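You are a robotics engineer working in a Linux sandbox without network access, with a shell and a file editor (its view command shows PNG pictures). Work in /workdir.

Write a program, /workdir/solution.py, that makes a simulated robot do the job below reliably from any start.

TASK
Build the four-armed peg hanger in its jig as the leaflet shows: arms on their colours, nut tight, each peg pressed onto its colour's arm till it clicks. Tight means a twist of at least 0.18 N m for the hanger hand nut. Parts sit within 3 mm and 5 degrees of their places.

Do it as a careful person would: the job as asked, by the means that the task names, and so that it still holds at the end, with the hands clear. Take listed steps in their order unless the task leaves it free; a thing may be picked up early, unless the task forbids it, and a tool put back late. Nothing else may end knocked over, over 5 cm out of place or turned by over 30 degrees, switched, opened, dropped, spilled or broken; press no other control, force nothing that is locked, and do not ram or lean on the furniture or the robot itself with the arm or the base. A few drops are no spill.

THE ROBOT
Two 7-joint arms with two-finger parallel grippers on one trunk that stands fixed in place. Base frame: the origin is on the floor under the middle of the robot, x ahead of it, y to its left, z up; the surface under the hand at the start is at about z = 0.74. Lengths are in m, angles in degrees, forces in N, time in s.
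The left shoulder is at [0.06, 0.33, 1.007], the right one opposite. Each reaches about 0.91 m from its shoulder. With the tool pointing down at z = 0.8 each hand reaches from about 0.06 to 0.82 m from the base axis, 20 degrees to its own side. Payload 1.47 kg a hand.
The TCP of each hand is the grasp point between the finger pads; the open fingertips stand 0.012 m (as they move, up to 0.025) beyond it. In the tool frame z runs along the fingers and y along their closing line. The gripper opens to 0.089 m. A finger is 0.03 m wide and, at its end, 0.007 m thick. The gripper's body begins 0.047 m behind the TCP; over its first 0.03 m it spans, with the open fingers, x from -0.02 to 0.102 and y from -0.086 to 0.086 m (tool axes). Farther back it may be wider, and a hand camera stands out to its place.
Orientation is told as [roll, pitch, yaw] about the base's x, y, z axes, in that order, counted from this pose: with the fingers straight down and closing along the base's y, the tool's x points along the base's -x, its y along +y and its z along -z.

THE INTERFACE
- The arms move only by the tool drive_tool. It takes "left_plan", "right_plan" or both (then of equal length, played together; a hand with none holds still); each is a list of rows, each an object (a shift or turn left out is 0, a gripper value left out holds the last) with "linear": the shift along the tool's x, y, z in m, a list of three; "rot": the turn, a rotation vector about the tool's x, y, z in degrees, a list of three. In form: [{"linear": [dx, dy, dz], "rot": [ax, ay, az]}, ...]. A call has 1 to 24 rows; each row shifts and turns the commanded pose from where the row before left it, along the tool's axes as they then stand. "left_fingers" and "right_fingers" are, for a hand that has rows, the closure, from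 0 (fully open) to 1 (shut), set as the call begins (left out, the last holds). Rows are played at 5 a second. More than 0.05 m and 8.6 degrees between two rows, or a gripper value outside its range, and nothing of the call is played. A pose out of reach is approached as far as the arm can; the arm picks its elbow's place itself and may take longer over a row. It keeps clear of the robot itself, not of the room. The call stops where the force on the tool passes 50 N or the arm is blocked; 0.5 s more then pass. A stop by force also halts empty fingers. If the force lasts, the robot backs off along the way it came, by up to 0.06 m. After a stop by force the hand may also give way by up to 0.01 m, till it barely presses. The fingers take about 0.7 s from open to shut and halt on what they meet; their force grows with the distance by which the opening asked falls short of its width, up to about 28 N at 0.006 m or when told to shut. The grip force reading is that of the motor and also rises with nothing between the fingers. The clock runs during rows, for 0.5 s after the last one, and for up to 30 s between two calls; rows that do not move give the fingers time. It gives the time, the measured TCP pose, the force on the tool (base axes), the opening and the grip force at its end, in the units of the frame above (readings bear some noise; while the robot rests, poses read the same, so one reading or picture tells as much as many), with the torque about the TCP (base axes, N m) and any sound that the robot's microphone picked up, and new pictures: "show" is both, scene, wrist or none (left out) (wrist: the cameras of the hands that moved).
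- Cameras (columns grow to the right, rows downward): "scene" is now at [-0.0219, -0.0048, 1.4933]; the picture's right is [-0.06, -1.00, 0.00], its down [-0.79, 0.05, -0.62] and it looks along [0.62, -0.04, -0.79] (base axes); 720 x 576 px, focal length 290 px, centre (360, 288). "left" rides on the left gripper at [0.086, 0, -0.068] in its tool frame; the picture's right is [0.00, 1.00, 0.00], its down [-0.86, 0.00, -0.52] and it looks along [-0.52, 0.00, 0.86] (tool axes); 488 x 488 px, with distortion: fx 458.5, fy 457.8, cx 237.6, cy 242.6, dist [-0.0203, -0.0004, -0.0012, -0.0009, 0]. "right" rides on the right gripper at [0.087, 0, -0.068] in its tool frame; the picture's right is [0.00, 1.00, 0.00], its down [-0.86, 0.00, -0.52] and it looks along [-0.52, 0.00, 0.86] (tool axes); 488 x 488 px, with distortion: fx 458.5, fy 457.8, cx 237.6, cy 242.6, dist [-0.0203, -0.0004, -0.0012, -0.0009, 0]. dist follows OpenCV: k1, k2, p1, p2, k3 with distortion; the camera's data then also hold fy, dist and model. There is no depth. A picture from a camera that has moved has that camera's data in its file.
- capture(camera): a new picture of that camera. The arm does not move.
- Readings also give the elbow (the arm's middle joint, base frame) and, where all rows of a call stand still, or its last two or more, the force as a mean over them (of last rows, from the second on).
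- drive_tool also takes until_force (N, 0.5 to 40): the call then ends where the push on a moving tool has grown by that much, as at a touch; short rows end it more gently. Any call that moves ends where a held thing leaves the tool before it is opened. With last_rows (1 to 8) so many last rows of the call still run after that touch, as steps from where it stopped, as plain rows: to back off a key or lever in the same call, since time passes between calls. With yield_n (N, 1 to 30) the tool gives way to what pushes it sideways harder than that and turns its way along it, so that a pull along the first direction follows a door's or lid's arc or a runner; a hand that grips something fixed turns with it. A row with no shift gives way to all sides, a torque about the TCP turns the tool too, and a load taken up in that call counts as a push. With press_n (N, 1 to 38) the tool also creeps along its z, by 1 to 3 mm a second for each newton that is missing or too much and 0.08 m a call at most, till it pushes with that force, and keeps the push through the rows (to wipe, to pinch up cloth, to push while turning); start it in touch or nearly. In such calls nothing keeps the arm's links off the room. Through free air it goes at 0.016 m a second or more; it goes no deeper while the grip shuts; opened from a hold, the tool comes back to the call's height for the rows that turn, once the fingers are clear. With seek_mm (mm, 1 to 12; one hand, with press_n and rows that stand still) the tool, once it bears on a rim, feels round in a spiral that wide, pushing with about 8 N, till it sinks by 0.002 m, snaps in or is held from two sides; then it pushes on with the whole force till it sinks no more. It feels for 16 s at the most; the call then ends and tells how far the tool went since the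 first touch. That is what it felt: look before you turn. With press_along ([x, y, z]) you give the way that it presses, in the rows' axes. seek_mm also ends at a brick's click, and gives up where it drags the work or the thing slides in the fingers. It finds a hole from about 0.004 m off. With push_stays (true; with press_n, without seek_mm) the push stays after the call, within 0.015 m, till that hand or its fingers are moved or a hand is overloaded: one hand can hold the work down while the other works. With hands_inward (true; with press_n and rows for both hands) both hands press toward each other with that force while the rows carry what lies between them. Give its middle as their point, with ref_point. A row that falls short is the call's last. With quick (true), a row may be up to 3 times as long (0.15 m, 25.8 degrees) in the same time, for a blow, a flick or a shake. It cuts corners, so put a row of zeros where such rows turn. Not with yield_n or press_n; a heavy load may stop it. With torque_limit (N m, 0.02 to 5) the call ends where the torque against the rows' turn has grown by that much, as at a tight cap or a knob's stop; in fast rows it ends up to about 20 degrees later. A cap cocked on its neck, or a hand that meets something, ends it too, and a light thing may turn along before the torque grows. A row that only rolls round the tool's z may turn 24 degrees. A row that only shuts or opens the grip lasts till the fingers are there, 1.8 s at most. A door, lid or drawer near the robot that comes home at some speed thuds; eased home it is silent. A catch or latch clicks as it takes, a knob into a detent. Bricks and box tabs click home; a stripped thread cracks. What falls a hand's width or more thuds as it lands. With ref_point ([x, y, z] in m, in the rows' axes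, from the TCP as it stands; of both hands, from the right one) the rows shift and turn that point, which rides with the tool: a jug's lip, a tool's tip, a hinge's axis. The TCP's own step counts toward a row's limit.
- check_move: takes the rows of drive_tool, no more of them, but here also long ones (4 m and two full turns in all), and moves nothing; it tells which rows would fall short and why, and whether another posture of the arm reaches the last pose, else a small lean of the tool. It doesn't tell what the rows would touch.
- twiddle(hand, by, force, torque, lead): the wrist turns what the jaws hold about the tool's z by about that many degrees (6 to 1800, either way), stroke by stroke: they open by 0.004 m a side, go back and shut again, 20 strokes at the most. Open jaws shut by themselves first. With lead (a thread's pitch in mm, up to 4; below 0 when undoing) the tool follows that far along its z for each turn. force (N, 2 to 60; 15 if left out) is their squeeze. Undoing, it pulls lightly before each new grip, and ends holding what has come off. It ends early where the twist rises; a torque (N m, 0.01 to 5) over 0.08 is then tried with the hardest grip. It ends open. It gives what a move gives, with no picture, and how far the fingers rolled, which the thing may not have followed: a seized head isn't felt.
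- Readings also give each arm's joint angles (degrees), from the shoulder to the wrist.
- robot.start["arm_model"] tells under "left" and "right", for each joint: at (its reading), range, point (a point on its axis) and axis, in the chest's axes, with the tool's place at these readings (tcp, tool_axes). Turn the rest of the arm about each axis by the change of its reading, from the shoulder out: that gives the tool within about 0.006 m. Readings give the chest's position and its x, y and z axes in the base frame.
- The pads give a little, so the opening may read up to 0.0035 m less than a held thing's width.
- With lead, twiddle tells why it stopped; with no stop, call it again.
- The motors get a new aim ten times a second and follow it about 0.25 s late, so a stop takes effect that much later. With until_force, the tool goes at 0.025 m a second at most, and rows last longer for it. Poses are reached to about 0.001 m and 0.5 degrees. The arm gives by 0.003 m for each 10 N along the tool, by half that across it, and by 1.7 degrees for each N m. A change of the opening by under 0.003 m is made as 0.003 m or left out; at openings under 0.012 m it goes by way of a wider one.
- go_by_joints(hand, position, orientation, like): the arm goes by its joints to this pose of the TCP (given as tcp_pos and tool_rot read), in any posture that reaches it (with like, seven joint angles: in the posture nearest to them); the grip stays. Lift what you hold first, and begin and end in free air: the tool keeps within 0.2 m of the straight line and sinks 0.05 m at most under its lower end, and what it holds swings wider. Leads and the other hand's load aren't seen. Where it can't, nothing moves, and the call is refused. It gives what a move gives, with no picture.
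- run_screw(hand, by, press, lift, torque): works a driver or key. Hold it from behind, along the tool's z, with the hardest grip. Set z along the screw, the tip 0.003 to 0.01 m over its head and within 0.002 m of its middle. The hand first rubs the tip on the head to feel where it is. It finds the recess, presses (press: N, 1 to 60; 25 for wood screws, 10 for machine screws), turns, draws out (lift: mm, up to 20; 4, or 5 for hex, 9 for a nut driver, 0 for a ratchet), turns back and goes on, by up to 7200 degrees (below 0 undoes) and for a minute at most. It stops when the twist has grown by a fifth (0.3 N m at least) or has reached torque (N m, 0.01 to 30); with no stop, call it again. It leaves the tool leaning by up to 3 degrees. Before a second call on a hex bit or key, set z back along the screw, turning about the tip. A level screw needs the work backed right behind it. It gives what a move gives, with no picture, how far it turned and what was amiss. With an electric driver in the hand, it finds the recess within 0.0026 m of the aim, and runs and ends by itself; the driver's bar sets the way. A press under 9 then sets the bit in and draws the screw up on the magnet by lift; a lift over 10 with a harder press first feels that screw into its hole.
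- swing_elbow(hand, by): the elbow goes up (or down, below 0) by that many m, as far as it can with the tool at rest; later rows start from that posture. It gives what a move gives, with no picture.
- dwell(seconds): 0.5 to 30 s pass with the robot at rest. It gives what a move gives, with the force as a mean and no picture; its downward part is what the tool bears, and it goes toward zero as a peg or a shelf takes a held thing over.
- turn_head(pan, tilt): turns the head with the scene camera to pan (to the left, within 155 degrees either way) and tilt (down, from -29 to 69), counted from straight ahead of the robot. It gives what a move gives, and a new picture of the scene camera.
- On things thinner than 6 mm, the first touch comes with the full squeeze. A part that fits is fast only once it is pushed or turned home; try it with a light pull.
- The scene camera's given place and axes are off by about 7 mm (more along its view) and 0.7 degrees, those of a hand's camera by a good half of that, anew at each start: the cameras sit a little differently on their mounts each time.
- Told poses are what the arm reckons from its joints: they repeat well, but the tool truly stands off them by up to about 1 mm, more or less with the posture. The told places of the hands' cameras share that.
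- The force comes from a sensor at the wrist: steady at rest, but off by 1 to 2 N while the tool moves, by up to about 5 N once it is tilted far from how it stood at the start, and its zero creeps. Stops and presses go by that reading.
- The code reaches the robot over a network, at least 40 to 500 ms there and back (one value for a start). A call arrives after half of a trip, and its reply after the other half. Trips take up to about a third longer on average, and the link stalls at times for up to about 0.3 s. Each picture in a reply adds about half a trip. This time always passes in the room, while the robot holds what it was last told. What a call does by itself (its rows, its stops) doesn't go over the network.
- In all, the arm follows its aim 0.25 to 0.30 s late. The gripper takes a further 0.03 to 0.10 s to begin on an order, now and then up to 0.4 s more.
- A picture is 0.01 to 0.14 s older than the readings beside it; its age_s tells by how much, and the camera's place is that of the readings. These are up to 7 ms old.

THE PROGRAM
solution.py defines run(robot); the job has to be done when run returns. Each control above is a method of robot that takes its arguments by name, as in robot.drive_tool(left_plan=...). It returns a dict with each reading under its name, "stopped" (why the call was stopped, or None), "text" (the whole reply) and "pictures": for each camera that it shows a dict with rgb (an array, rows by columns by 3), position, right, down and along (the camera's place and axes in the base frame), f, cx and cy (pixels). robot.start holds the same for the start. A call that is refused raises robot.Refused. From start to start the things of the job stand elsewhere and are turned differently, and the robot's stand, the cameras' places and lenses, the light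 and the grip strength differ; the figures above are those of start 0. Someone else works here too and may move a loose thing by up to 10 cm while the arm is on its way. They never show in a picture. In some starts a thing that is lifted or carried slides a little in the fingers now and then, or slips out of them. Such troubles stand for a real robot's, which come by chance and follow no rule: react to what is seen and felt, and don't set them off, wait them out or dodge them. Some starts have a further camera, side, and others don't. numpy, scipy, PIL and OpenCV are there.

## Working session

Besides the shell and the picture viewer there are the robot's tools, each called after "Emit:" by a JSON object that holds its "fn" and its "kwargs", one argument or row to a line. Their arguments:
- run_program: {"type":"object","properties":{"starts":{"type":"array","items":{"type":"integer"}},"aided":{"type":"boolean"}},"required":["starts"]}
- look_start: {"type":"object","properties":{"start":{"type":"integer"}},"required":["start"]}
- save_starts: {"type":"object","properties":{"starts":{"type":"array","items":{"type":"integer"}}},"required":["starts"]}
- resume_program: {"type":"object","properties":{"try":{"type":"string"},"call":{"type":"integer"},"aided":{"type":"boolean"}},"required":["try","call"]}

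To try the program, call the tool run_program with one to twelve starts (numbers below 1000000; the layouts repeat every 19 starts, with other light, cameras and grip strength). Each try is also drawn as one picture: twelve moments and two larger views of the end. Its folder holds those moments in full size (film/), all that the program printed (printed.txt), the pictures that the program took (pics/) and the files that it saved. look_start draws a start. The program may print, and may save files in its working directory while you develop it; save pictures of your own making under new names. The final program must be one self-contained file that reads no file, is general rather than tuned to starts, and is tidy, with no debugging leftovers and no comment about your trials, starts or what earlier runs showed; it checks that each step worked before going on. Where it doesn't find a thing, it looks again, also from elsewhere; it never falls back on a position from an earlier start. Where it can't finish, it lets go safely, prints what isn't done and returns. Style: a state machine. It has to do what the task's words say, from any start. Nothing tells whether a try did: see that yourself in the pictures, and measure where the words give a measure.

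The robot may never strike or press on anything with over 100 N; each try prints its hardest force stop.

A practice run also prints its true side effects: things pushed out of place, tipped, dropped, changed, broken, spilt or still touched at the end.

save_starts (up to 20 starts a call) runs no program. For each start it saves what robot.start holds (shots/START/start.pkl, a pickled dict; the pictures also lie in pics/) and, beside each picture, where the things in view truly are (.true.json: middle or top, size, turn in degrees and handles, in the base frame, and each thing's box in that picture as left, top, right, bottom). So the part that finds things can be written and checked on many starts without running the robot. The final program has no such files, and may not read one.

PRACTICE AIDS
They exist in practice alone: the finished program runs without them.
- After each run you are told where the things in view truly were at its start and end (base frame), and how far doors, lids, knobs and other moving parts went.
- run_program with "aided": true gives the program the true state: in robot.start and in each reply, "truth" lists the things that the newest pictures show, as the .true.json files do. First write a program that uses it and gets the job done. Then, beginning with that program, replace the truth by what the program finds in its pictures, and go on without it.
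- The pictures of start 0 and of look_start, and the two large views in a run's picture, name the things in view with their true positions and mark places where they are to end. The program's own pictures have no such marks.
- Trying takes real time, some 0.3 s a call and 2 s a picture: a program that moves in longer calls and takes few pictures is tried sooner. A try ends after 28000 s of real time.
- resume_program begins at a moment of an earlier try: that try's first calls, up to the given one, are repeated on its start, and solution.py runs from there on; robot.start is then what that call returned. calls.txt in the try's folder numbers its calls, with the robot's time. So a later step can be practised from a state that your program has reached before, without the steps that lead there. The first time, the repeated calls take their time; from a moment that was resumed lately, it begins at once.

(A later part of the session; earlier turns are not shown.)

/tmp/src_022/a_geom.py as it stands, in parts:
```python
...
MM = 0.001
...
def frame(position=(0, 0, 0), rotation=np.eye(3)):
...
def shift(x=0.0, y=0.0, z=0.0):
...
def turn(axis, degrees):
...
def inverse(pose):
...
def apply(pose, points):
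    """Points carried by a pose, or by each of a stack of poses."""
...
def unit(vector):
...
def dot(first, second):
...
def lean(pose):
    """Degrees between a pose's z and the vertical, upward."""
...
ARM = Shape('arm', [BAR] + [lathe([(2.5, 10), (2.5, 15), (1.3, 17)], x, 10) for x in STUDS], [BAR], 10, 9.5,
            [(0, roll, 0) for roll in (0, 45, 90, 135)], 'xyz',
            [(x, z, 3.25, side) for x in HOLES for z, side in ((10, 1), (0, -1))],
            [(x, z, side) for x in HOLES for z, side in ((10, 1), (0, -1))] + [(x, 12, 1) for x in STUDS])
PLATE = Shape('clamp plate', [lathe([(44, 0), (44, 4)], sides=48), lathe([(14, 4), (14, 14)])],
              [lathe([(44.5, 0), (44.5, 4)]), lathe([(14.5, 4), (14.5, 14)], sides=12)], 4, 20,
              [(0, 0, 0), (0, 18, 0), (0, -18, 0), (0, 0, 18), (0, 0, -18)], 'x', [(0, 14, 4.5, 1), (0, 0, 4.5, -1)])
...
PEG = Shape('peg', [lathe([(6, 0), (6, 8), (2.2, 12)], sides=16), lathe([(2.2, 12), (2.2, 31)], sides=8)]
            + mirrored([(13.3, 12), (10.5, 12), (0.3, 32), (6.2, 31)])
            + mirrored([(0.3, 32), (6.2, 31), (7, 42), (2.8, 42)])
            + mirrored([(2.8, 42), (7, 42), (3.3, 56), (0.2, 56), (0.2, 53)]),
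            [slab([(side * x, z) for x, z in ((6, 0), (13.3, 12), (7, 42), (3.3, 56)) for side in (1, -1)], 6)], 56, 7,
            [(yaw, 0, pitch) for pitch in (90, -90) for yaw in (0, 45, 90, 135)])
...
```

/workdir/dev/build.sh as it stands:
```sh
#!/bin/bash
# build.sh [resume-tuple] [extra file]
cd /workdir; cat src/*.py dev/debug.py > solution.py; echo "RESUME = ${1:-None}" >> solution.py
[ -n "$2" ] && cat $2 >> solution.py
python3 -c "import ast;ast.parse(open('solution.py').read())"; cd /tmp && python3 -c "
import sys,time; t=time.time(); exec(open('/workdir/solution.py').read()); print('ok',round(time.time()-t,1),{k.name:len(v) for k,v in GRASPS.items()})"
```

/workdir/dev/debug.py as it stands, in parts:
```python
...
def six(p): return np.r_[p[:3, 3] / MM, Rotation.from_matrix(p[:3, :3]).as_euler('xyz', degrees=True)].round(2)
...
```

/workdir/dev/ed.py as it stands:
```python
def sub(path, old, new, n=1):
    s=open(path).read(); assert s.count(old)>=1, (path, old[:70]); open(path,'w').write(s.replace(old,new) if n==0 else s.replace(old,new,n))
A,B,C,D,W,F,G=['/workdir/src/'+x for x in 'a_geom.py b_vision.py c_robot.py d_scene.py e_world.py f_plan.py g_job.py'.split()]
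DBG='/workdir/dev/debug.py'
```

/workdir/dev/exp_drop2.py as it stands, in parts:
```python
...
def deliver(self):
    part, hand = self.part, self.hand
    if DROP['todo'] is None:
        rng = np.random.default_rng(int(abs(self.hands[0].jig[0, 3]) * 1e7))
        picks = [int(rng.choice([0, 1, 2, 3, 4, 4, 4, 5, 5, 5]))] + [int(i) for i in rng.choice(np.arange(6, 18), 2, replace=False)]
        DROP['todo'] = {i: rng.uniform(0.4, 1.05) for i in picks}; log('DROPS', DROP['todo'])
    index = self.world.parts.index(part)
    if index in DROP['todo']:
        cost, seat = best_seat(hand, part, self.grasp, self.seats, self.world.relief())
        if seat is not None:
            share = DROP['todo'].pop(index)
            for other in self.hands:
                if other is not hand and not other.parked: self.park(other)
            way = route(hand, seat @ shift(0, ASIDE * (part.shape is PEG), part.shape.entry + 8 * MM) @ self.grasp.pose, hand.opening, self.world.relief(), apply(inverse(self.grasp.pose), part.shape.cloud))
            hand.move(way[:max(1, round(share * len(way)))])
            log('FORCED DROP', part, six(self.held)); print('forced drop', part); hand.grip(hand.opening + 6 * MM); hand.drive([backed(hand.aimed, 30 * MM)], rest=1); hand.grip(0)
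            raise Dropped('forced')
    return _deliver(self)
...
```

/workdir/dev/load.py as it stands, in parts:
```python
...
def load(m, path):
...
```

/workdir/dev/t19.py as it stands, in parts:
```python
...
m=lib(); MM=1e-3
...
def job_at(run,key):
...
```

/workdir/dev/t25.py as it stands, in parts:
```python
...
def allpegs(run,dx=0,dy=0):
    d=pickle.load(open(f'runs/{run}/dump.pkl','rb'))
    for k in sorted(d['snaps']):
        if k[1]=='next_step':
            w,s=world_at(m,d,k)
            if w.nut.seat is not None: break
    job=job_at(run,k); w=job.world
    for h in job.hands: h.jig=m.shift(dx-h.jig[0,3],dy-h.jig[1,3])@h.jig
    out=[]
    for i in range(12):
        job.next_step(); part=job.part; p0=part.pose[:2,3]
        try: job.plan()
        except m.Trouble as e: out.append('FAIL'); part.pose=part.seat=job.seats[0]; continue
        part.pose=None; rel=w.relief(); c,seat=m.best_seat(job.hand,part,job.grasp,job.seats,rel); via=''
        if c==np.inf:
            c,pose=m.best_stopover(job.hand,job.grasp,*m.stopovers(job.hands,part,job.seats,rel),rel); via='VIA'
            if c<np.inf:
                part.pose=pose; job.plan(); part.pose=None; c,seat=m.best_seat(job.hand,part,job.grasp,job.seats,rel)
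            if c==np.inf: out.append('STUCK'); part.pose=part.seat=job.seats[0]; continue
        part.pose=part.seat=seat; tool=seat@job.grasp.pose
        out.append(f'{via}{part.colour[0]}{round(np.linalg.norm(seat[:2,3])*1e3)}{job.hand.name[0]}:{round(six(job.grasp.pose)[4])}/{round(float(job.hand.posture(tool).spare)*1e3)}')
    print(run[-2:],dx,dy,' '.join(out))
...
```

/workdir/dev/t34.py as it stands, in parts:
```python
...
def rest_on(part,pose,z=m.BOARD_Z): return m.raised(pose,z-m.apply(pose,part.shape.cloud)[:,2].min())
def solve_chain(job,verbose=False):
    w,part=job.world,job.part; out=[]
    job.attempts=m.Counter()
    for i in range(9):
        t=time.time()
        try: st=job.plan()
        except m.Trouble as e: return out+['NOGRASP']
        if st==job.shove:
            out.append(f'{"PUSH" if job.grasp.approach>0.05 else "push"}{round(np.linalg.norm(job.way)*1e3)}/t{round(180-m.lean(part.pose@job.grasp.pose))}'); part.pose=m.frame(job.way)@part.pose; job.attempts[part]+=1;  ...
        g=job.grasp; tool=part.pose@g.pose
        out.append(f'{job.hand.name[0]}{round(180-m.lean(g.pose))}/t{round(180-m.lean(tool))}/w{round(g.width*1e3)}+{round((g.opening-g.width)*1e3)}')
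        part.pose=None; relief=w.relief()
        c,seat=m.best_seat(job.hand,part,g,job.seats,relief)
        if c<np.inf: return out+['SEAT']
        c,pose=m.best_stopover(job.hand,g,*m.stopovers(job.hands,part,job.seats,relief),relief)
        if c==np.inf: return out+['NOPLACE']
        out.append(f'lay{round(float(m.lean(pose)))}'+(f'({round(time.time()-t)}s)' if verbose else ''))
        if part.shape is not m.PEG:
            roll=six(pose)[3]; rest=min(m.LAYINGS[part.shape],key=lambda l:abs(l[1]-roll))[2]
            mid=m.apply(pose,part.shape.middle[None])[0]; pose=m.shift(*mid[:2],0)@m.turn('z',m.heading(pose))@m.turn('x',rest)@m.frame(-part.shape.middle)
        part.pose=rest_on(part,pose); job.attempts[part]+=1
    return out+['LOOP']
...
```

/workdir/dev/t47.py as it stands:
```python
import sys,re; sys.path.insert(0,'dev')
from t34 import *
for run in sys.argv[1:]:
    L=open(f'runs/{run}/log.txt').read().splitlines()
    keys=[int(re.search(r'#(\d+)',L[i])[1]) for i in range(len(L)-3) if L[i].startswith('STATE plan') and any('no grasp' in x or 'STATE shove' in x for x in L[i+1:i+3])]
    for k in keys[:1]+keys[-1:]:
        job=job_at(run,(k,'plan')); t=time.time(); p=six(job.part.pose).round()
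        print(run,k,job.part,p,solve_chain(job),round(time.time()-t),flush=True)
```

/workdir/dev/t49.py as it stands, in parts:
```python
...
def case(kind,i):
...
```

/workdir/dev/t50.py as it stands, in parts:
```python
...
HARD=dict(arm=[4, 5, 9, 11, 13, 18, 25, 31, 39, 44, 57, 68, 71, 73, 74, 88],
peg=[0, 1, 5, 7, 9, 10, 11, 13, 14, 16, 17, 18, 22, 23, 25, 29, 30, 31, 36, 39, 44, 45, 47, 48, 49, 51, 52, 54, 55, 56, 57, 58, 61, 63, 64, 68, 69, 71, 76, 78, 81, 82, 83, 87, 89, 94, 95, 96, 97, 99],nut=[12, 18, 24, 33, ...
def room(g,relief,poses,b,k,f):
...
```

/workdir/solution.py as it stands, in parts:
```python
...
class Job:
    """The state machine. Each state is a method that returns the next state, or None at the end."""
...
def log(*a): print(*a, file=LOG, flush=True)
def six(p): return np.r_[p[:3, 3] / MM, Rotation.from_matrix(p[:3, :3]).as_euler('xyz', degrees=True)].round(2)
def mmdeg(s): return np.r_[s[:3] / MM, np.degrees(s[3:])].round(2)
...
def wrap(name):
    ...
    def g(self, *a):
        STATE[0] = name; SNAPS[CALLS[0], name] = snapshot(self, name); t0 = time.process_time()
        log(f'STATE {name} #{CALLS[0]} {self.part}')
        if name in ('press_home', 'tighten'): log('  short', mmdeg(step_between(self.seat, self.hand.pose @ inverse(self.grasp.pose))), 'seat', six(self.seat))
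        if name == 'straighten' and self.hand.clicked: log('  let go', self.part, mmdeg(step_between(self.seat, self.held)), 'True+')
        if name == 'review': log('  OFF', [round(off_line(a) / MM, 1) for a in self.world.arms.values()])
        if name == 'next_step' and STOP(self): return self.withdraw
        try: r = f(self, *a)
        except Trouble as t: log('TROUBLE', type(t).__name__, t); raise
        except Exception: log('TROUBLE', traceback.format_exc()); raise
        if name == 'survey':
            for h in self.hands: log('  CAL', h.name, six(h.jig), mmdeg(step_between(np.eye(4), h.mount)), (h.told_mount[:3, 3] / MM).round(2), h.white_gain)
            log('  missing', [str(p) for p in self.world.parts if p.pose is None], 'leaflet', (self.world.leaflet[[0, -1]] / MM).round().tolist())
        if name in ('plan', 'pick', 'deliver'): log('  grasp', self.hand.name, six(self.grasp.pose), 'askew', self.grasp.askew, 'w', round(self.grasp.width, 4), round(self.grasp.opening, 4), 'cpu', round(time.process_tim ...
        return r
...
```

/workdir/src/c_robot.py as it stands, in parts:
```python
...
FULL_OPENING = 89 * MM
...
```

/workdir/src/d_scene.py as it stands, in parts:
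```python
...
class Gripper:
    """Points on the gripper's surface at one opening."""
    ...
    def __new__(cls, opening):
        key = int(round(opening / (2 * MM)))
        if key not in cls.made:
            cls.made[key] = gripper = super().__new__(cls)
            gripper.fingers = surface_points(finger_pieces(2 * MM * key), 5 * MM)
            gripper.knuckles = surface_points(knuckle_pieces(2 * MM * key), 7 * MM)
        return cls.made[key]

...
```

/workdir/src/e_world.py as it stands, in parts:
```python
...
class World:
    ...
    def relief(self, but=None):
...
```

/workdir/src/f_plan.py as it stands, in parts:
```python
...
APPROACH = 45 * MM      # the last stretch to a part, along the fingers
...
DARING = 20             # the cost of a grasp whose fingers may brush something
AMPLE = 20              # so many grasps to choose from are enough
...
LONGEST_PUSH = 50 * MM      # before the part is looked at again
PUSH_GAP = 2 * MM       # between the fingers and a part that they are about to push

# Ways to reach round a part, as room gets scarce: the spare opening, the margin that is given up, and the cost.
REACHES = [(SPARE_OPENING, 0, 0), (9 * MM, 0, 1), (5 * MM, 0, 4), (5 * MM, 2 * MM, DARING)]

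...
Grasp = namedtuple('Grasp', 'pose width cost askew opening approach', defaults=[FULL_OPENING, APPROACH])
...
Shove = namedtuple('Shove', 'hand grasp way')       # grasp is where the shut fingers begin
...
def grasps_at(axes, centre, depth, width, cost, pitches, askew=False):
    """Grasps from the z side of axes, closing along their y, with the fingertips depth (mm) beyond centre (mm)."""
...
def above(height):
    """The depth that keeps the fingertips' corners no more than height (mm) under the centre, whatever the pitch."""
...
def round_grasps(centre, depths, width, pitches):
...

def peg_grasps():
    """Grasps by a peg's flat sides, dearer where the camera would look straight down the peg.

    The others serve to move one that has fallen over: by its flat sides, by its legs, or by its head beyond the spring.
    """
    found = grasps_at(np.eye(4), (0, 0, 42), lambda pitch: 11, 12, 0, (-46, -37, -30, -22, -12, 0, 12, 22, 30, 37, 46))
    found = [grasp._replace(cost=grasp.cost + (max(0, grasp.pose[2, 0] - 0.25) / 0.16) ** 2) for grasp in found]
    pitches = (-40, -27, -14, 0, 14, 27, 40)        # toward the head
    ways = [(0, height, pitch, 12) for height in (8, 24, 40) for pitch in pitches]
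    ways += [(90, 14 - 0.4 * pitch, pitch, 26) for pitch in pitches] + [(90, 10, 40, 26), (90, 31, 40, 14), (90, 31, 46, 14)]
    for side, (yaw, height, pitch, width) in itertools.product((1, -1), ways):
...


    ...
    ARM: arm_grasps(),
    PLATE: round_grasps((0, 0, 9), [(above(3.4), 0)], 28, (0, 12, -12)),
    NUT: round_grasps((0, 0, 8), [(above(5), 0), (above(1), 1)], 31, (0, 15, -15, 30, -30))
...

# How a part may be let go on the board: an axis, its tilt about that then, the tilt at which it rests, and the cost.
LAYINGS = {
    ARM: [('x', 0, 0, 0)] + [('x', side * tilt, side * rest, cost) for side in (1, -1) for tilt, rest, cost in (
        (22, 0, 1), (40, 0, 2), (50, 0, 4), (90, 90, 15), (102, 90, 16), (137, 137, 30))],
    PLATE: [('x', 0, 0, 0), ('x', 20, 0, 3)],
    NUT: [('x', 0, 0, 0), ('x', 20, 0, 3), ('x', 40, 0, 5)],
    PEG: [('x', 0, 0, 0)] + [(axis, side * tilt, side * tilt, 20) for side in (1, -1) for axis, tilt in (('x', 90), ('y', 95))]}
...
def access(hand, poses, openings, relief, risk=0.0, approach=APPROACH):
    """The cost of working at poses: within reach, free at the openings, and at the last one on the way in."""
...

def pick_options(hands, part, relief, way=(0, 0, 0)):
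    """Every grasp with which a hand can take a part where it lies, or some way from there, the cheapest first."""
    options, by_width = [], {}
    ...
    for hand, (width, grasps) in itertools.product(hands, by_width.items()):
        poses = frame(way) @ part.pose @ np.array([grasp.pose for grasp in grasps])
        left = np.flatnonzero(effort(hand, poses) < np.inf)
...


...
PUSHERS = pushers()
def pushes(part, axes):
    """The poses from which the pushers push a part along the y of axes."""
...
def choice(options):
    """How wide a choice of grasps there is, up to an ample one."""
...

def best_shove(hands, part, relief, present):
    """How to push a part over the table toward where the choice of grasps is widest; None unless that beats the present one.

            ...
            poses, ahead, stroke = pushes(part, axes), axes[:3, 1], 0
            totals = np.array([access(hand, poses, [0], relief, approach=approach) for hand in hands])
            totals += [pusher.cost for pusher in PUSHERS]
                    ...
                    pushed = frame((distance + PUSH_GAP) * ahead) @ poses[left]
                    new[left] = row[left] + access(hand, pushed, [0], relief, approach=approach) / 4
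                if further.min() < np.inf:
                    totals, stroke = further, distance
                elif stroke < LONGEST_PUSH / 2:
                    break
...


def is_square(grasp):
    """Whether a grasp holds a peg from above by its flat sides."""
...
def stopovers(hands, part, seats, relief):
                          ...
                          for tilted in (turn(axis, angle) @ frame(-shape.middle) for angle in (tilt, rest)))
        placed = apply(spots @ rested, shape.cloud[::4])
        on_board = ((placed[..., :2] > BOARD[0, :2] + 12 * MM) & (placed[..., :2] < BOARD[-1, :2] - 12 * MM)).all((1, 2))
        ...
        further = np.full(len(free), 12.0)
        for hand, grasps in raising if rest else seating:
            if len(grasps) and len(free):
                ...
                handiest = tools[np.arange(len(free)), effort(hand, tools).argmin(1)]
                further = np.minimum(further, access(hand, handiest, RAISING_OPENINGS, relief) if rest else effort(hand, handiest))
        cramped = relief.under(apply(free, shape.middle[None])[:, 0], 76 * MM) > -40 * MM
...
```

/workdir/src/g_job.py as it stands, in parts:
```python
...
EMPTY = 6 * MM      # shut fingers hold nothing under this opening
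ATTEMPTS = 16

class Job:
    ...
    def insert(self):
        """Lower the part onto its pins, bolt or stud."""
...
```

```bash
cd /workdir && python3 - <<'E'
import sys; sys.path.insert(0,'dev')
from ed import *
sub(F,"elif stroke < LONGEST_PUSH / 2:","elif stroke < 8 * MM:")
sub(F,"access(hand, poses, [0], relief, approach=approach)","access(hand, poses, [0], relief, RISK, approach)")
sub(F,"access(hand, pushed, [0], relief, approach=approach)","access(hand, pushed, [0], relief, RISK, approach)")
sub(F,"PUSH_GAP = 2 * MM ","RISK = 2 * MM\nPUSH_GAP = 2 * MM ")
sub('dev/t34.py',"for i in range(9):","for i in range(12):")
sub('dev/t34.py',"        g=job.grasp; tool","        if verbose=='grasp': return out+['GRASP']\n        g=job.grasp; tool")
E
cat > dev/t51.py <<'E'
import sys; sys.path.insert(0,'dev')
from t50 import *
ok=0;n=0
for kind in sys.argv[2:]:
  for i in HARD[kind][int(sys.argv[1])::2]:
    job=case(kind,i); part=job.part; t=time.time(); d=f'{kind} {i} {job.hands[0].jig[0,3]:.2f} {(m.apply(part.pose,part.shape.middle[None])[0]*1e3).round()} {six(part.pose)[3:].round()}'
    r=solve_chain(job,'grasp'); n+=1; ok+=r[-1]=='GRASP'
    print(d,' '.join(r),round(time.time()-t),flush=True)
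print('solved',ok,n)
E
python3 dev/t51.py 0 peg nut clamp arm > /tmp/a.txt 2>&1 & python3 dev/t51.py 1 peg nut clamp arm > /tmp/b.txt 2>&1; wait; cat /tmp/a.txt /tmp/b.txt | sed 's/  */ /g' | sort -k1,1 -k2,2n | cut -c1-150
```

```text
arm 4 0.61 [ 64. -75. -81.] [ 0. 0. -91.] PUSH10/t49 GRASP 17
arm 5 0.66 [ 55. -69. -81.] [ 0. 0. 178.] NOGRASP 6
arm 9 0.56 [ 57. -76. -81.] [ 0. 0. 102.] NOGRASP 4
arm 11 0.61 [-54. -93. -81.] [ 0. 0. 87.] push6/t24 push6/t24 GRASP 11
arm 13 0.61 [-88. 9. -81.] [ 0. 0. 98.] push26/t24 GRASP 9
arm 18 0.61 [107. 24. -81.] [ 0. 0. -140.] push26/t12 GRASP 7
arm 25 0.61 [ 89. 22. -77.] [ 90. 0. -75.] PUSH20/t12 push11/t12 push8/t0 GRASP 14
arm 31 0.41 [ 86. -56. -81.] [ 0. 0. 11.] push16/t36 GRASP 13
arm 39 0.61 [ 62. -42. -81.] [ 0. 0. 84.] PUSH10/t0 push11/t0 NOGRASP 21
arm 44 0.56 [ 63. 90. -81.] [ 0. 0. -18.] PUSH46/t12 push8/t12 GRASP 30
arm 57 0.51 [ 49. -42. -81.] [ 0. 0. 91.] PUSH10/t12 PUSH32/t49 PUSH32/t49 PUSH20/t24 PUSH46/t24 PUSH20/t36 PUSH20/t24 PUSH46/t24 PUSH32/t49 PUSH20/t2
arm 68 0.66 [ 93. 21. -81.] [ 0. 0. -61.] PUSH32/t36 NOGRASP 13
arm 71 0.51 [ 43. 71. -81.] [ 0. 0. 138.] push16/t49 GRASP 16
arm 73 0.41 [-57. 3. -81.] [ 0. 0. -104.] NOGRASP 15
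arm 74 0.61 [ 26. -78. -81.] [ 0. 0. 52.] push6/t49 GRASP 9
arm 88 0.61 [ 86. -26. -77.] [90. 0. 85.] PUSH10/t12 PUSH10/t24 push16/t12 NOGRASP 22
clamp 19 0.66 [-13. 87. -84.] [ 0. 0. -158.] push26/t49 GRASP 1
clamp 33 0.66 [-45. 89. -84.] [ 0. 0. 70.] PUSH10/t49 push5/t36 GRASP 3
clamp 34 0.61 [ 31. 85. -84.] [ 0. 0. 100.] push16/t49 push26/t49 GRASP 2
nut 12 0.66 [-24. -65. -78.] [ 0. 0. 132.] push5/t49 PUSH20/t49 PUSH10/t49 NOGRASP 8
nut 18 0.61 [ 31. -72. -69.] [90. 0. 62.] PUSH46/t49 GRASP 3
nut 24 0.41 [-16. -74. -78.] [ 0. 0. -161.] push8/t36 GRASP 3
nut 33 0.66 [ -8. -62. -78.] [ 0. 0. -171.] NOGRASP 2
nut 47 0.66 [ -44. -207. -78.] [ 0. 0. -156.] push3/t24 GRASP 3
peg 0 0.41 [ 55. 90. -80.] [ 90. 0. -112.] push16/t49 GRASP 2
peg 1 0.51 [-20. 59. -58.] [ 0. 0. 35.] PUSH20/t24 NOGRASP 5
peg 5 0.66 [-58. 194. -80.] [90. 0. 55.] PUSH46/t12 GRASP 3
peg 7 0.41 [ 99. 67. -80.] [ 90. 0. -70.] NOGRASP 2
peg 9 0.56 [ 58. 91. -80.] [ 90. 0. 102.] NOGRASP 2
peg 10 0.41 [-40. 51. -80.] [ 90. 0. -70.] NOGRASP 2
peg 11 0.61 [ 41. -95. -80.] [90. 0. 87.] PUSH46/t49 GRASP 4
peg 13 0.61 [ -5. -107. -80.] [90. 0. 98.] push26/t24 push26/t12 GRASP 3
peg 14 0.41 [ 33. 87. -80.] [ 90. 0. -47.] PUSH46/t49 push16/t12 GRASP 7
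peg 16 0.56 [ 74. 79. -80.] [ 90. 0. -13.] PUSH10/t49 NOGRASP 3
peg 17 0.41 [ 30. -115. -80.] [ 90. 0. -108.] push26/t49 GRASP 2
peg 18 0.61 [ 81. -80. -58.] [ 0. 0. 120.] NOGRASP 1
peg 22 0.51 [ 20. 80. -74.] [180. 85. 164.] PUSH46/t49 GRASP 5
peg 23 0.56 [ -14. -193. -80.] [ 90. 0. 103.] push11/t12 GRASP 3
peg 25 0.61 [ 61. 20. -80.] [ 90. 0. 163.] NOGRASP 1
peg 29 0.51 [124. -69. -80.] [90. 0. 52.] NOGRASP 2
peg 30 0.56 [114. -65. -80.] [ 90. 0. -86.] NOGRASP 1
peg 31 0.41 [ 23. -96. -80.] [ 90. 0. -29.] push5/t36 GRASP 2
peg 36 0.51 [ 14. -124. -80.] [ 90. 0. -110.] push26/t24 GRASP 3
peg 39 0.61 [ 38. 131. -74.] [-180. 85. 29.] push26/t24 GRASP 3
peg 44 0.56 [ 43. 118. -80.] [ 90. 0. -18.] push26/t24 GRASP 2
peg 45 0.41 [ 68. -92. -58.] [ 0. 0. -153.] PUSH10/t12 NOGRASP 5
peg 47 0.66 [106. 173. -80.] [ 90. 0. -18.] push26/t12 GRASP 2
peg 48 0.61 [ 64. -97. -74.] [180. 85. -56.] PUSH46/t49 push16/t12 GRASP 5
peg 49 0.41 [-47. 212. -80.] [ 90. 0. -13.] push26/t12 GRASP 1
peg 51 0.56 [ 73. -15. -74.] [-180. 85. -101.] NOGRASP 1
peg 52 0.41 [ 51. -92. -80.] [ 90. 0. -65.] push8/t49 GRASP 2
peg 54 0.66 [ 45. -91. -74.] [-180. 85. 129.] PUSH46/t49 GRASP 4
peg 55 0.61 [ 55. 103. -80.] [ 90. 0. 141.] PUSH46/t49 push26/t12 GRASP 6
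peg 56 0.41 [ 94. -58. -80.] [ 90. 0. 151.] push3/t36 GRASP 2
peg 57 0.51 [ 27. -129. -80.] [90. 0. 91.] push26/t24 GRASP 2
peg 58 0.56 [-59. 198. -80.] [90. 0. 42.] PUSH46/t24 GRASP 4
peg 61 0.66 [ 14. -54. -80.] [ 90. 0. -105.] NOGRASP 1
peg 63 0.41 [ 25. -129. -80.] [ 90. 0. -109.] push26/t36 GRASP 3
peg 64 0.51 [ 30. 83. -80.] [ 90. 0. -111.] PUSH46/t49 GRASP 4
peg 68 0.66 [ 86. -72. -58.] [ 0. 0. -15.] NOGRASP 1
peg 69 0.61 [ 65. -84. -58.] [ 0. 0. -58.] PUSH10/t12 NOGRASP 3
peg 71 0.51 [ 55. 93. -80.] [90. 0. -9.] NOGRASP 2
peg 76 0.61 [114. 37. -80.] [ 90. 0. -60.] PUSH20/t12 NOGRASP 3
peg 78 0.51 [-15. -62. -58.] [ 0. 0. 168.] PUSH32/t49 NOGRASP 5
peg 81 0.61 [-49. -77. -80.] [ 90. 0. -53.] PUSH32/t49 PUSH10/t49 PUSH46/t49 push26/t24 GRASP 10
peg 82 0.66 [ 80. -70. -74.] [180. 85. -37.] NOGRASP 1
peg 83 0.61 [ 69. -46. -58.] [ 0. 0. -67.] NOGRASP 1
peg 87 0.41 [-24. 57. -58.] [ 0. 0. 168.] PUSH20/t12 NOGRASP 4
peg 89 0.66 [ 62. -16. -74.] [180. 85. -49.] NOGRASP 1
peg 94 0.41 [ 35. 92. -58.] [ 0. 0. 63.] push26/t36 GRASP 2
peg 95 0.61 [ 22. -74. -80.] [ 90. 0. 137.] push26/t49 GRASP 1
peg 96 0.66 [ 28. -101. -74.] [180. 85. -13.] push26/t36 GRASP 2
peg 97 0.61 [ 16. 114. -58.] [ 0. 0. 49.] push16/t0 GRASP 4
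peg 99 0.51 [ 90. 69. -58.] [ 0. 0. -78.] PUSH10/t12 NOGRASP 3
solved 17 36
solved 26 38
```

```bash
cd /workdir && python3 - <<'E'
import sys; sys.path.insert(0,'dev')
from ed import *
s=open(F).read()
def cut(s,a,b,new): 
    i=s.index(a); j=s.index(b,i); return s[:i]+new+s[j:]
s=cut(s,"def best_shove(","def is_square(",'''def strokes(hands, part, relief, axes, lever, distances, approach):
    """Shoves along the y of axes, whose origin is lever from the part's middle, as (distance, pose of the part, shove).

    Where the fingers can't go the whole distance, the shove covers the first stretch of it.
    """
    poses, ahead, shove = pushes(part, axes), axes[:3, 1], None
    totals = np.array([access(hand, poses, [0], relief, RISK, approach) for hand in hands]) + [each.cost for each in PUSHERS]
    for distance in np.multiply(distances, MM):
        angle = np.degrees(distance * np.cross(lever, ahead)[2] / (dot(lever, lever) + part.shape.size ** 2 / 3))
        pose = axes @ shift(y=distance) @ turn('z', angle) @ inverse(axes) @ part.pose
        for hand, row in zip(hands, totals):
            left = np.flatnonzero(row < np.inf)
            row[left] += access(hand, frame((distance + PUSH_GAP) * ahead) @ poses[left], [0], relief, RISK, approach) / 4
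        if totals.min() < np.inf and distance < LONGEST_PUSH:
            side, index = np.unravel_index(totals.argmin(), totals.shape)
            shove = Shove(hands[side], Grasp(inverse(part.pose) @ poses[index], 0, 0, False, 0, approach), distance * ahead)
        elif not shove or approach == APPROACH:
            return
        if abs(angle) > 60 or relief.room(pose, part.shape.cloud, 2 * MM) < -3 * MM:
            return
        yield distance, pose, shove


def best_shove(hands, part, relief, present):
    """How to push a part over the table toward where the choice of grasps is widest; None unless that beats the present one.

    A short push square to the part is tried first. Else it may go any way or turn the part by an end, and the fingers may
    reach in under the hanger.
    """
    points = apply(part.pose, part.shape.cloud)
    length = np.linalg.svd((points - points.mean(0))[:, :2], full_matrices=False)[2][0]
    middle = shift(*points.mean(0)[:2]) @ turn('z', np.degrees(np.arctan2(length[1], length[0])))
    square = [(0, angle) for angle in range(0, 360, 90)]
    others = [(0, angle) for angle in range(0, 360, 30) if part.shape is not ARM or angle % 180 not in (60, 120)]
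    if part.shape is ARM or part.shape is PEG and lean(part.pose) > 45:
        others += itertools.product(np.multiply((0.75, -0.75), part.shape.size), (0, 30, 150, 180, 210, 330))
    best, most = None, 1.5 * present
    for approach, ways, distances in ((APPROACH, square, (3, 4.5, 6, 8, 11, 16, 26)),
                                      (2 * APPROACH, others, (10, 20, 32, 46, 62, 80, 100, 125, 150))):
        for offset, angle in ways if best is None else ():
            axes = middle @ shift(offset) @ turn('z', angle)
            for distance, pose, shove in strokes(hands, part, relief, axes, offset * middle[:3, 0], distances, approach):
                share = (0.85 if offset or angle % 90 else 1) * (1 - 2 * distance) * min(1, np.linalg.norm(shove.way) / distance + 0.5)
                if AMPLE * share <= most:
                    break
                merit = share * choice(pick_options(hands, part, relief.whole, pose))
                if merit > most:
                    best, most = shove, merit
    return best


''')
open(F,'w').write(s)
sub(F,'''def pick_options(hands, part, relief, way=(0, 0, 0)):
    """Every grasp with which a hand can take a part where it lies, or some way from there, the cheapest first."""''','''def pick_options(hands, part, relief, pose=None):
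    """Every grasp with which a hand can take a part where it lies, or in another pose, the cheapest first."""''')
sub(F,"poses = frame(way) @ part.pose @ np.array(","poses = (part.pose if pose is None else pose) @ np.array(")
sub('dev/t34.py',"part.pose=m.frame(job.way)@part.pose;","part.pose=pushed(part,job);")
sub('dev/t34.py',"def solve_chain(","""def pushed(part,job):
    tool=part.pose@job.grasp.pose; tips=m.apply(tool,m.Gripper(0).fingers); pts=m.apply(part.pose,part.shape.cloud); c=pts.mean(0)
    u=m.unit(job.way); tips=tips[tips[:,2]<tips[:,2].min()+5*MM]; f=tips[tips@u>(tips@u).max()-2*MM].mean(0); e=np.cross(f-c,u)[2]
    if abs(e)<8*MM or part.shape in (m.NUT,m.PLATE): return m.frame(job.way)@part.pose
    L=np.r_[np.linalg.svd((pts-c)[:,:2],full_matrices=False)[2][0],0]; k=np.cross(L,u)[2]; lever=L*e/k if abs(k)>.3 else L*0
    a=np.degrees(np.linalg.norm(job.way)*e/(lever@lever+part.shape.size**2/3)); s=m.frame(c+lever)
    return m.frame(job.way)@s@m.turn('z',a)@m.inverse(s)@part.pose
def solve_chain(""")
E
python3 dev/t51.py 0 peg nut clamp arm > /tmp/a.txt 2>&1 & python3 dev/t51.py 1 peg nut clamp arm > /tmp/b.txt 2>&1; wait; cat /tmp/a.txt /tmp/b.txt | sed 's/  */ /g' | sort -k1,1 -k2,2n | grep "NOGRASP\|LOOP\|solved\|Error\|^arm"| cut -c1-170
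```

```text
arm 4 0.61 [ 64. -75. -81.] [ 0. 0. -91.] PUSH46/t49 GRASP 19
arm 5 0.66 [ 55. -69. -81.] [ 0. 0. 178.] NOGRASP 8
arm 9 0.56 [ 57. -76. -81.] [ 0. 0. 102.] PUSH32/t49 GRASP 10
arm 11 0.61 [-54. -93. -81.] [ 0. 0. 87.] push6/t24 push6/t24 GRASP 11
arm 13 0.61 [-88. 9. -81.] [ 0. 0. 98.] push26/t24 GRASP 10
arm 18 0.61 [107. 24. -81.] [ 0. 0. -140.] push26/t12 GRASP 7
arm 25 0.61 [ 89. 22. -77.] [ 90. 0. -75.] PUSH20/t12 PUSH32/t12 GRASP 25
arm 31 0.41 [ 86. -56. -81.] [ 0. 0. 11.] push16/t36 GRASP 13
arm 39 0.61 [ 62. -42. -81.] [ 0. 0. 84.] PUSH10/t0 PUSH32/t49 GRASP 34
arm 44 0.56 [ 63. 90. -81.] [ 0. 0. -18.] PUSH46/t12 GRASP 29
arm 57 0.51 [ 49. -42. -81.] [ 0. 0. 91.] PUSH46/t49 GRASP 20
arm 68 0.66 [ 93. 21. -81.] [ 0. 0. -61.] PUSH32/t36 NOGRASP 15
arm 71 0.51 [ 43. 71. -81.] [ 0. 0. 138.] push16/t49 GRASP 14
arm 73 0.41 [-57. 3. -81.] [ 0. 0. -104.] PUSH46/t49 PUSH20/t49 push8/t49 GRASP 68
arm 74 0.61 [ 26. -78. -81.] [ 0. 0. 52.] push6/t49 GRASP 9
arm 88 0.61 [ 86. -26. -77.] [90. 0. 85.] PUSH10/t12 PUSH10/t24 PUSH20/t12 PUSH46/t36 GRASP 36
nut 12 0.66 [-24. -65. -78.] [ 0. 0. 132.] push5/t49 PUSH20/t49 PUSH10/t49 NOGRASP 8
nut 33 0.66 [ -8. -62. -78.] [ 0. 0. -171.] NOGRASP 2
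peg 1 0.51 [-20. 59. -58.] [ 0. 0. 35.] PUSH20/t24 NOGRASP 5
peg 7 0.41 [ 99. 67. -80.] [ 90. 0. -70.] NOGRASP 4
peg 10 0.41 [-40. 51. -80.] [ 90. 0. -70.] NOGRASP 3
peg 16 0.56 [ 74. 79. -80.] [ 90. 0. -13.] PUSH10/t49 NOGRASP 5
peg 18 0.61 [ 81. -80. -58.] [ 0. 0. 120.] NOGRASP 1
peg 25 0.61 [ 61. 20. -80.] [ 90. 0. 163.] NOGRASP 2
peg 29 0.51 [124. -69. -80.] [90. 0. 52.] NOGRASP 4
peg 30 0.56 [114. -65. -80.] [ 90. 0. -86.] NOGRASP 2
peg 45 0.41 [ 68. -92. -58.] [ 0. 0. -153.] PUSH10/t12 NOGRASP 5
peg 51 0.56 [ 73. -15. -74.] [-180. 85. -101.] NOGRASP 2
peg 61 0.66 [ 14. -54. -80.] [ 90. 0. -105.] NOGRASP 2
peg 68 0.66 [ 86. -72. -58.] [ 0. 0. -15.] NOGRASP 1
peg 69 0.61 [ 65. -84. -58.] [ 0. 0. -58.] PUSH10/t12 NOGRASP 4
peg 76 0.61 [114. 37. -80.] [ 90. 0. -60.] PUSH20/t12 NOGRASP 5
peg 78 0.51 [-15. -62. -58.] [ 0. 0. 168.] PUSH32/t49 NOGRASP 5
peg 82 0.66 [ 80. -70. -74.] [180. 85. -37.] NOGRASP 2
peg 83 0.61 [ 69. -46. -58.] [ 0. 0. -67.] NOGRASP 1
peg 87 0.41 [-24. 57. -58.] [ 0. 0. 168.] PUSH20/t12 NOGRASP 5
peg 89 0.66 [ 62. -16. -74.] [180. 85. -49.] NOGRASP 2
peg 99 0.51 [ 90. 69. -58.] [ 0. 0. -78.] PUSH10/t12 NOGRASP 4
solved 20 36
solved 30 38
```

```bash
cd /workdir && f(){ grep "STATE\|TROUBLE\|DROP\|  grasp\|recognise" runs/023_start$1/log.txt | sed 's/  */ /g; s/askew False//; s/clump [0-9]* \[[^]]*\]//' | cut -c1-130; }; f 87 | awk '/FORCED/{n++} n>=1' | grep -v "next_step\|recover\|STATE examine" | head -22; python3 -c "
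import json,glob
j=json.load(open(glob.glob('shots/18/pics/*scene*.true.json')[0]))
for t in (j if isinstance(j,list) else j.get('things',j)):
    if 'plate' in str(t): print(t)
"; grep -n "^def recognise" -A42 src/b_vision.py
```

```text
FORCED DROP white clamp plate [ 15.62 47.66 37.55 -0.21 -0.06 -134.63]
STATE search #213 white clamp plate
 recognise white clamp plate pics [59, 60, 61]  sup 0.89 n 459 pose [-18.67 131.01 -71.08 179.59 0.44 162.04]
STATE plan #227 white clamp plate
TROUBLE Lost no grasp reaches it
 recognise white clamp plate pics [62, 63, 64]  sup 0.87 n 452 pose [-18.62 131.1 -71.16 179.43 0.17 139.06]
STATE plan #234 white clamp plate
TROUBLE Lost no grasp reaches it
 recognise white clamp plate pics [65, 66, 67]  sup 0.88 n 448 pose [-18.56 131.13 -70.88 179.84 0.1 155.9 ]
STATE plan #242 white clamp plate
TROUBLE Lost no grasp reaches it
STATE take_stock #243 white clamp plate
 recognise white clamp plate pics [68, 77, 75, 74]  sup 0.10 n 31 pose [ -22.81 98.5 -67.99 -157.27 -15.84 165.69]
 recognise orange nut pics [70, 71, 72, 73]  sup 1.00 n 170 pose [ 49.1 -351.55 -85.35 1.99 0.15 -37.84]
STATE search #277 white clamp plate
 recognise white clamp plate pics [83, 84, 85]  sup 0.89 n 463 pose [-18.48 131.07 -70.9 179.74 0.07 156.35]
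STATE plan #292 white clamp plate
TROUBLE Lost no grasp reaches it
 recognise white clamp plate pics [86, 87, 88]  sup 0.85 n 417 pose [-18.66 130.84 -71.08 179.34 0.27 154.61]
STATE plan #299 white clamp plate
TROUBLE Lost no grasp reaches it
 recognise white clamp plate pics [89, 90, 91]  sup 0.87 n 442 pose [-18.58 130.94 -71.09 179.53 -0.11 124.69]
{'name': 'hanger clamp plate', 'centre': [0.546, 0.348, 0.761], 'size': [0.088, 0.088, 0.014], 'yaw': -100.0, 'tilt': 0, 'foot_top_z': [0.754, 0.768], 'box': [256, 451, 322, 509]}
412:def recognise(shape, colour, clump, pictures, others):
413-    """The pose of a part that fills a clump of points, out of all the ways in which it may lie."""
414-    fits = [measure(shape, colour, guess, spread(8, 25), pictures, others, (14, 9, 5, 2)) for guess in guesses(shape, clump)]
415-    fits.sort(key=lambda fit: -fit.support * fit.count)
416-    twins = [measure(shape, colour, fit.pose @ flip, spread(4, 10), pictures, others, (5, 3, 2))
417-             for fit in fits[:2] for flip in shape.look_alikes]
418-    most = max(fit.count for fit in twins) + 1
419-    return max(twins, key=lambda fit: fit.support + fit.count / most + 0.04 * likeness(shape, fit.pose, pictures))
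420-
421-
422-def leaflet_points(foot, low, high):
423-    """Points over a leaflet that leans back from the y axis of foot, between two values of y."""
424-    x, y = (grid.ravel() for grid in np.meshgrid(np.arange(-2 * MM, 0.3, 1.4 * MM), np.arange(low, high, 1.4 * MM)))
425-    return apply(foot, np.c_[x, y, TABLE_Z + np.minimum((x + 4 * MM) * LEAFLET_SLOPE, LEAFLET_HEIGHT)])
426-
427-
428-def find_leaflet(pictures):
429-    """Points over the leaflet and its stand, from the line where its paper meets the table; or None."""
430-    points = []
431-    for picture in pictures:
432-        paper = cv2.morphologyEx((picture.paleness > 75).astype(np.uint8), cv2.MORPH_OPEN, np.ones((3, 3), np.uint8))
433-        border = (cv2.dilate(picture.masks['wood'].astype(np.uint8), np.ones((5, 5), np.uint8)) & paper) > 0
434-        if border.any():
435-            points.append(picture.on_level(np.argwhere(border)[:, ::-1], TABLE_Z))
436-    points = np.concatenate(points + [np.zeros((0, 3))])
437-    points = points[(points[:, 0] > 0.15) & (points[:, 0] < 0.42) & (abs(points[:, 1]) < 0.4)]
438-    line = points[:0]
439-    for angle in np.arange(-25, 25.1, 0.5):
440-        depth = apply(turn('z', -angle), points)[:, 0]
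441-        counts, steps = np.histogram(depth, np.arange(0.1, 0.5, 2 * MM))
442-        foot = steps[np.convolve(counts, (1, 1, 1), 'same').argmax()] + MM
443-        line = max(line, points[abs(depth - foot) < 3 * MM], key=len)
444-    if len(line) < 300:
445-        return None
446-    slope, depth = np.polyfit(line[:, 1], line[:, 0], 1)
447-    place = shift(depth) @ turn('z', -np.degrees(np.arctan(slope)))
448-    low, high = np.percentile(apply(inverse(place), line)[:, 1], (0.5, 99.5))
449-    unseen = max(0.0, LEAFLET_WIDTH - (high - low)) + 10 * MM
450-    return leaflet_points(place, low - unseen, high + unseen)
```

```bash
cd /workdir && python3 - <<'E'
import sys; sys.path.insert(0,'dev')
from ed import *
sub(F,"""    PLATE: round_grasps((0, 0, 9), [(above(3.4), 0)], 28, (0, 12, -12)),""","""    PLATE: plate_grasps(),""")
sub(F,"def peg_grasps():",'''def plate_grasps():
    """Grasps by the plate's boss and, to turn it over when it lies on that, by its rim."""
    undersides = [turn('zx', (yaw, 180)) @ shift(-3.5 * MM) for yaw in range(0, 360, 30)]
    return (round_grasps((0, 0, 9), [(above(3.4), 0)], 28, (0, 12, -12))
            + [grasp for axes in undersides for grasp in grasps_at(axes, (0, 0, 2), above(4), 85.5, 0, [49])])


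def peg_grasps():''')
sub(F,"    PLATE: [('x', 0, 0, 0), ('x', 20, 0, 3)],","    PLATE: [('x', 0, 0, 0), ('x', 20, 0, 3)] + [('zx', (spin, 81), (spin, 0), 20) for spin in range(0, 360, 30)],")
sub(F,"# How a part may be let go on the board: an axis, its tilt about that then, the tilt at which it rests, and the cost.","# How a part may be let go on the board: axes, its turns about them then, those at which it comes to rest, and the cost.")
sub(F,"""        placed = apply(spots @ rested""","""        pivot = shape.cloud[[apply(let_go, shape.cloud)[:, 2].argmin()]]
        let_go = shift(*(apply(rested, pivot) - apply(let_go, pivot))[0, :2]) @ let_go
        fallen = lean(rested) > 45
        placed = apply(spots @ rested""")
sub(F,"in raising if rest else seating:","in raising if fallen else seating:")
sub(F,"RAISING_OPENINGS, relief) if rest else effort","RAISING_OPENINGS, relief) if fallen else effort")
sub(D,"key = int(round(opening / (2 * MM)))","key = int(round(min(opening, FULL_OPENING) / (2 * MM)))")
sub(F,"elif not shove or approach == APPROACH:","elif not shove or np.linalg.norm(shove.way) < 9 * MM:")
sub(F,"""                share = (0.85 if offset or angle % 90 else 1) * (1 - 2 * distance) * min(1, np.linalg.norm(shove.way) / distance + 0.5)
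""","""                stroke = np.linalg.norm(shove.way)
                share = (0.85 if offset or angle % 90 else 1) * (1 - 2 * distance) * min(1, 0.5 + stroke / distance)
""")
sub(F,"merit = share * choice(pick_options(hands, part, relief.whole, pose))","merit = share * choice(pick_options(hands, part, relief.whole, pose)) + 0.1 * stroke * (ways is others)")
sub(F,"""    reach in under the hanger.
""","""    reach in under the hanger. Where no push leads to a grasp, the longest is better than none.
""")
sub(G,"ATTEMPTS = 16","ATTEMPTS = 20")
sub(F,"RISK = 2 * MM\n","")
sub(F,"PUSH_GAP = 2 * MM ","RISK = 2 * MM           # the margin that is given up where room is scarce\nPUSH_GAP = 2 * MM ")
sub(F,"(5 * MM, 2 * MM, DARING)]","(5 * MM, RISK, DARING)]")
sub('dev/t34.py',"            roll=six(pose)[3]; rest=min(m.LAYINGS[part.shape],key=lambda l:abs(l[1]-roll))[2]","            roll=six(pose)[3]; rest=min(m.LAYINGS[part.shape],key=lambda l:abs(l[1]-roll))[2] if part.shape is m.ARM else 0")
E
cat > /tmp/t.py <<'E'
import sys; sys.path.insert(0,'dev')
from t49 import *
job=job_at('023_start87',(227,'plan')); t=time.time(); print(solve_chain(job,True),time.time()-t)
for i in range(14):
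    job=case('clamp',i); p=job.part; p.pose=rest_on(p,p.pose@m.turn('x',180)); t=time.time(); xy=six(p.pose)[:2].round()
    print(round(job.hands[0].jig[0,3],2),xy,' '.join(solve_chain(job)),round(time.time()-t),flush=True)
E
python3 /tmp/t.py > /tmp/a.txt 2>&1 & python3 dev/t47.py 023_start80 023_start84 023_start86 023_start88 022_start75; wait; cat /tmp/a.txt
```

```text
023_start80 77 green arm [  25.  -90.  -86.    0.    0. -170.] ['PUSH46/t24', 'r0/t0/w18+14', 'SEAT'] 24
023_start80 667 pink peg [ 69. -91. -78.  90.   2. 140.] ['PUSH10/t49', 'NOGRASP'] 4
023_start84 202 green arm [ -1. -62. -76. -90.   0. 175.] ['PUSH46/t24', 'r80/t17/w13+14', 'lay50', 'r0/t0/w18+14', 'SEAT'] 19
023_start84 459 green arm [ -1. -60. -76. -90.   0. 176.] ['PUSH46/t24', 'l90/t14/w10+14', 'lay40', 'l0/t0/w18+14', 'SEAT'] 19
023_start86 438 pink peg [103. -54. -86.  -0.   0. -36.] ['PUSH10/t36', 'PUSH10/t36', 'NOGRASP'] 4
023_start86 635 pink peg [103. -54. -86.  -0.  -0. -36.] ['PUSH10/t36', 'NOGRASP'] 3
023_start88 421 pink peg [ -25.   52.  -79.   90.    1. -138.] ['PUSH20/t49', 'PUSH10/t49', 'PUSH20/t49', 'PUSH20/t49', 'PUSH20/t49', 'PUSH20/t49', 'PUSH20/t49', 'PUSH20/t49', 'PUSH20/t49', 'PUSH20/t49', 'PUSH20/t49', 'PUSH20/t49', 'LOOP'] 47
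023_start88 648 pink peg [ -22.   50.  -78.   90.    0. -133.] ['PUSH20/t49', 'PUSH10/t49', 'PUSH10/t49', 'PUSH10/t49', 'PUSH10/t49', 'PUSH10/t49', 'PUSH10/t49', 'PUSH10/t49', 'PUSH10/t49', 'PUSH10/t49', 'PUSH10/t49', 'PUSH10/t49', 'LOOP'] 44
022_start75 761 yellow peg [  48.   76.  -79.  -90.   -0. -164.] ['NOGRASP'] 1
022_start75 777 yellow peg [  48.   76.  -79.  -90.   -0. -163.] ['NOGRASP'] 1
['push26/t36', 'l131/t49/w86+14', 'lay81(3s)', 'l0/t0/w28+14', 'SEAT'] 4.628143548965454
0.41 [ 34. 171.] l131/t49/w86+14 lay81 l0/t0/w28+14 SEAT 3
0.51 [ 13. 136.] l131/t49/w86+14 lay81 l0/t0/w28+14 SEAT 3
0.56 [-19. 114.] PUSH46/t49 l131/t49/w86+14 lay81 l0/t0/w28+14 SEAT 7
0.41 [ 20. 211.] l131/t49/w86+14 lay81 l0/t0/w28+14 SEAT 3
0.61 [ 62. 190.] l131/t49/w86+14 lay81 l0/t0/w28+14 SEAT 3
0.66 [-15. 105.] PUSH20/t36 l131/t49/w86+14 lay81 l12/t12/w28+14 SEAT 6
0.61 [ 55. 139.] l131/t49/w86+14 lay81 l0/t0/w28+14 SEAT 3
0.41 [ 75. 265.] l131/t49/w86+14 lay81 l0/t0/w28+14 SEAT 3
0.51 [ -5. 270.] l131/t49/w86+14 lay81 l0/t0/w28+14 SEAT 3
0.56 [ -3. 127.] push11/t49 l131/t49/w86+14 lay81 l0/t0/w28+14 SEAT 5
0.41 [ 27. 171.] l131/t49/w86+14 lay81 l0/t0/w28+14 SEAT 3
0.61 [108. 209.] l131/t49/w86+14 lay81 l0/t0/w28+14 SEAT 3
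0.66 [-29. 101.] PUSH20/t12 PUSH10/t49 PUSH10/t36 PUSH10/t49 PUSH10/t49 PUSH20/t12 PUSH10/t36 PUSH10/t49 PUSH20/t24 PUSH20/t49 PUSH20/t24 PUSH20/t49 LOOP 27
0.61 [-1. 95.] push26/t36 l131/t49/w86+14 lay81 l0/t0/w28+14 SEAT 4
```

```bash
cd /workdir && python3 - <<'E'
import sys; sys.path.insert(0,'dev')
from ed import *
p='dev/exp_drop2.py'
sub(p,"picks = [int(rng.choice([0, 1, 2, 3, 4, 4, 4, 5, 5, 5]))] + [int(i) for i in rng.choice(np.arange(6, 18), 2, replace=False)]","picks = [int(rng.integers(4)), int(rng.integers(4, 6))] + [int(i) for i in rng.choice(np.arange(6, 15), 2, replace=False)]")
sub(p,"rng.uniform(0.4, 1.05)","rng.uniform(0.3, 1.0)")
open(p,'a').write('''
_give_up = Job.give_up
def give_up(self):
    part = self.part
    if part is not None and part.shape is PEG and not self.holding and part.pose is not None and part.seat is None:
        log('SKIP', part); print('skipped', part); part.seat = part.pose; return self.next_step
    return _give_up(self)
give_up.__name__ = 'give_up'; Job.give_up = give_up
''')
sub(DBG,"def six(p): return","import warnings; warnings.simplefilter('ignore')\ndef six(p): return")
sub(DBG,"        if name in ('plan', 'pick', 'deliver'): log(","        if r == self.shove: log('  way', (self.way / MM).round(), 'tool', six(self.part.pose @ self.grasp.pose), 'tilt', round(180 - lean(self.part.pose @ self.grasp.pose)), self.grasp.approach)\n        if name in ('plan', 'pick', 'deliver'): log(")
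E
dev/build.sh '("/workdir/runs/023_start87/dump.pkl", 227, "plan")'; echo "STOP = lambda job: job.world.plate.seat is not None" >> solution.py
```

```text
ok 1.6 {'arm': 6060, 'clamp plate': 96, 'nut': 816, 'peg': 146}
```

Emit:
{"fn": "resume_program", "kwargs": {
  "try": "023_start87",
  "call": 227
}}

```text
start 87: the program ran to its end; ended at 563 s after 69 calls; force stops 0; side effects: none; picture: runs/025_start87/film.png
truly, at the start (base frame, m): pink hanger arm middle [0.621, -0.215, 0.762], turned 0.0 degrees; yellow hanger arm middle [0.621, 0.2, 0.762], turned 0.0 degrees; blue hanger arm middle [0.621, 0.255, 0.762], turned 0.0 degrees; green hanger arm middle [0.621, -0.16, 0.762], turned 0.0 degrees; hanger clamp plate middle [0.688, 0.397, 0.761], turned 94.0 degrees; hanger hand nut middle [0.61, -0.332, 0.762], turned 135.0 degrees; pink hanger peg middle [0.499, -0.223, 0.782], turned 0.0 degrees; pink hanger peg middle [0.499, 0.205, 0.782], turned 0.0 degrees; pink hanger peg middle [0.441, -0.281, 0.782], turned 0.0 degrees; yellow hanger peg middle [0.441, 0.263, 0.782], turned 0.0 degrees; yellow hanger peg middle [0.441, -0.165, 0.782], turned 0.0 degrees; yellow hanger peg middle [0.499, 0.321, 0.782], turned 0.0 degrees; blue hanger peg middle [0.499, 0.263, 0.782], turned 0.0 degrees; blue hanger peg middle [0.441, 0.321, 0.782], turned 0.0 degrees; blue hanger peg middle [0.499, -0.165, 0.782], turned 0.0 degrees; green hanger peg middle [0.441, -0.223, 0.782], turned 0.0 degrees
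truly, at the end (base frame, m): pink hanger arm middle [0.623, -0.043, 0.847], turned -45.0 degrees; yellow hanger arm middle [0.625, 0.083, 0.847], turned 45.0 degrees; blue hanger arm middle [0.498, 0.083, 0.847], turned 135.0 degrees; green hanger arm middle [0.499, -0.042, 0.847], turned -135.0 degrees; hanger clamp plate middle [0.562, 0.02, 0.856], turned 4.0 degrees; hanger hand nut middle [0.61, -0.332, 0.762], turned 135.0 degrees; pink hanger peg middle [0.499, -0.223, 0.782], turned 0.0 degrees; pink hanger peg middle [0.499, 0.205, 0.782], turned 0.0 degrees; pink hanger peg middle [0.441, -0.281, 0.782], turned 0.0 degrees; yellow hanger peg middle [0.441, 0.263, 0.782], turned 0.0 degrees; yellow hanger peg middle [0.441, -0.165, 0.782], turned 0.0 degrees; yellow hanger peg middle [0.499, 0.321, 0.782], turned 0.0 degrees; blue hanger peg middle [0.499, 0.263, 0.782], turned 0.0 degrees; blue hanger peg middle [0.441, 0.321, 0.782], turned 0.0 degrees; blue hanger peg middle [0.499, -0.165, 0.782], turned 0.0 degrees; green hanger peg middle [0.441, -0.223, 0.782], turned 0.0 degrees
Not fitted: orange nut, pink peg, pink peg, pink peg, yellow peg, yellow peg, yellow peg, blue peg, blue peg, blue peg, green peg, green peg, green peg
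```

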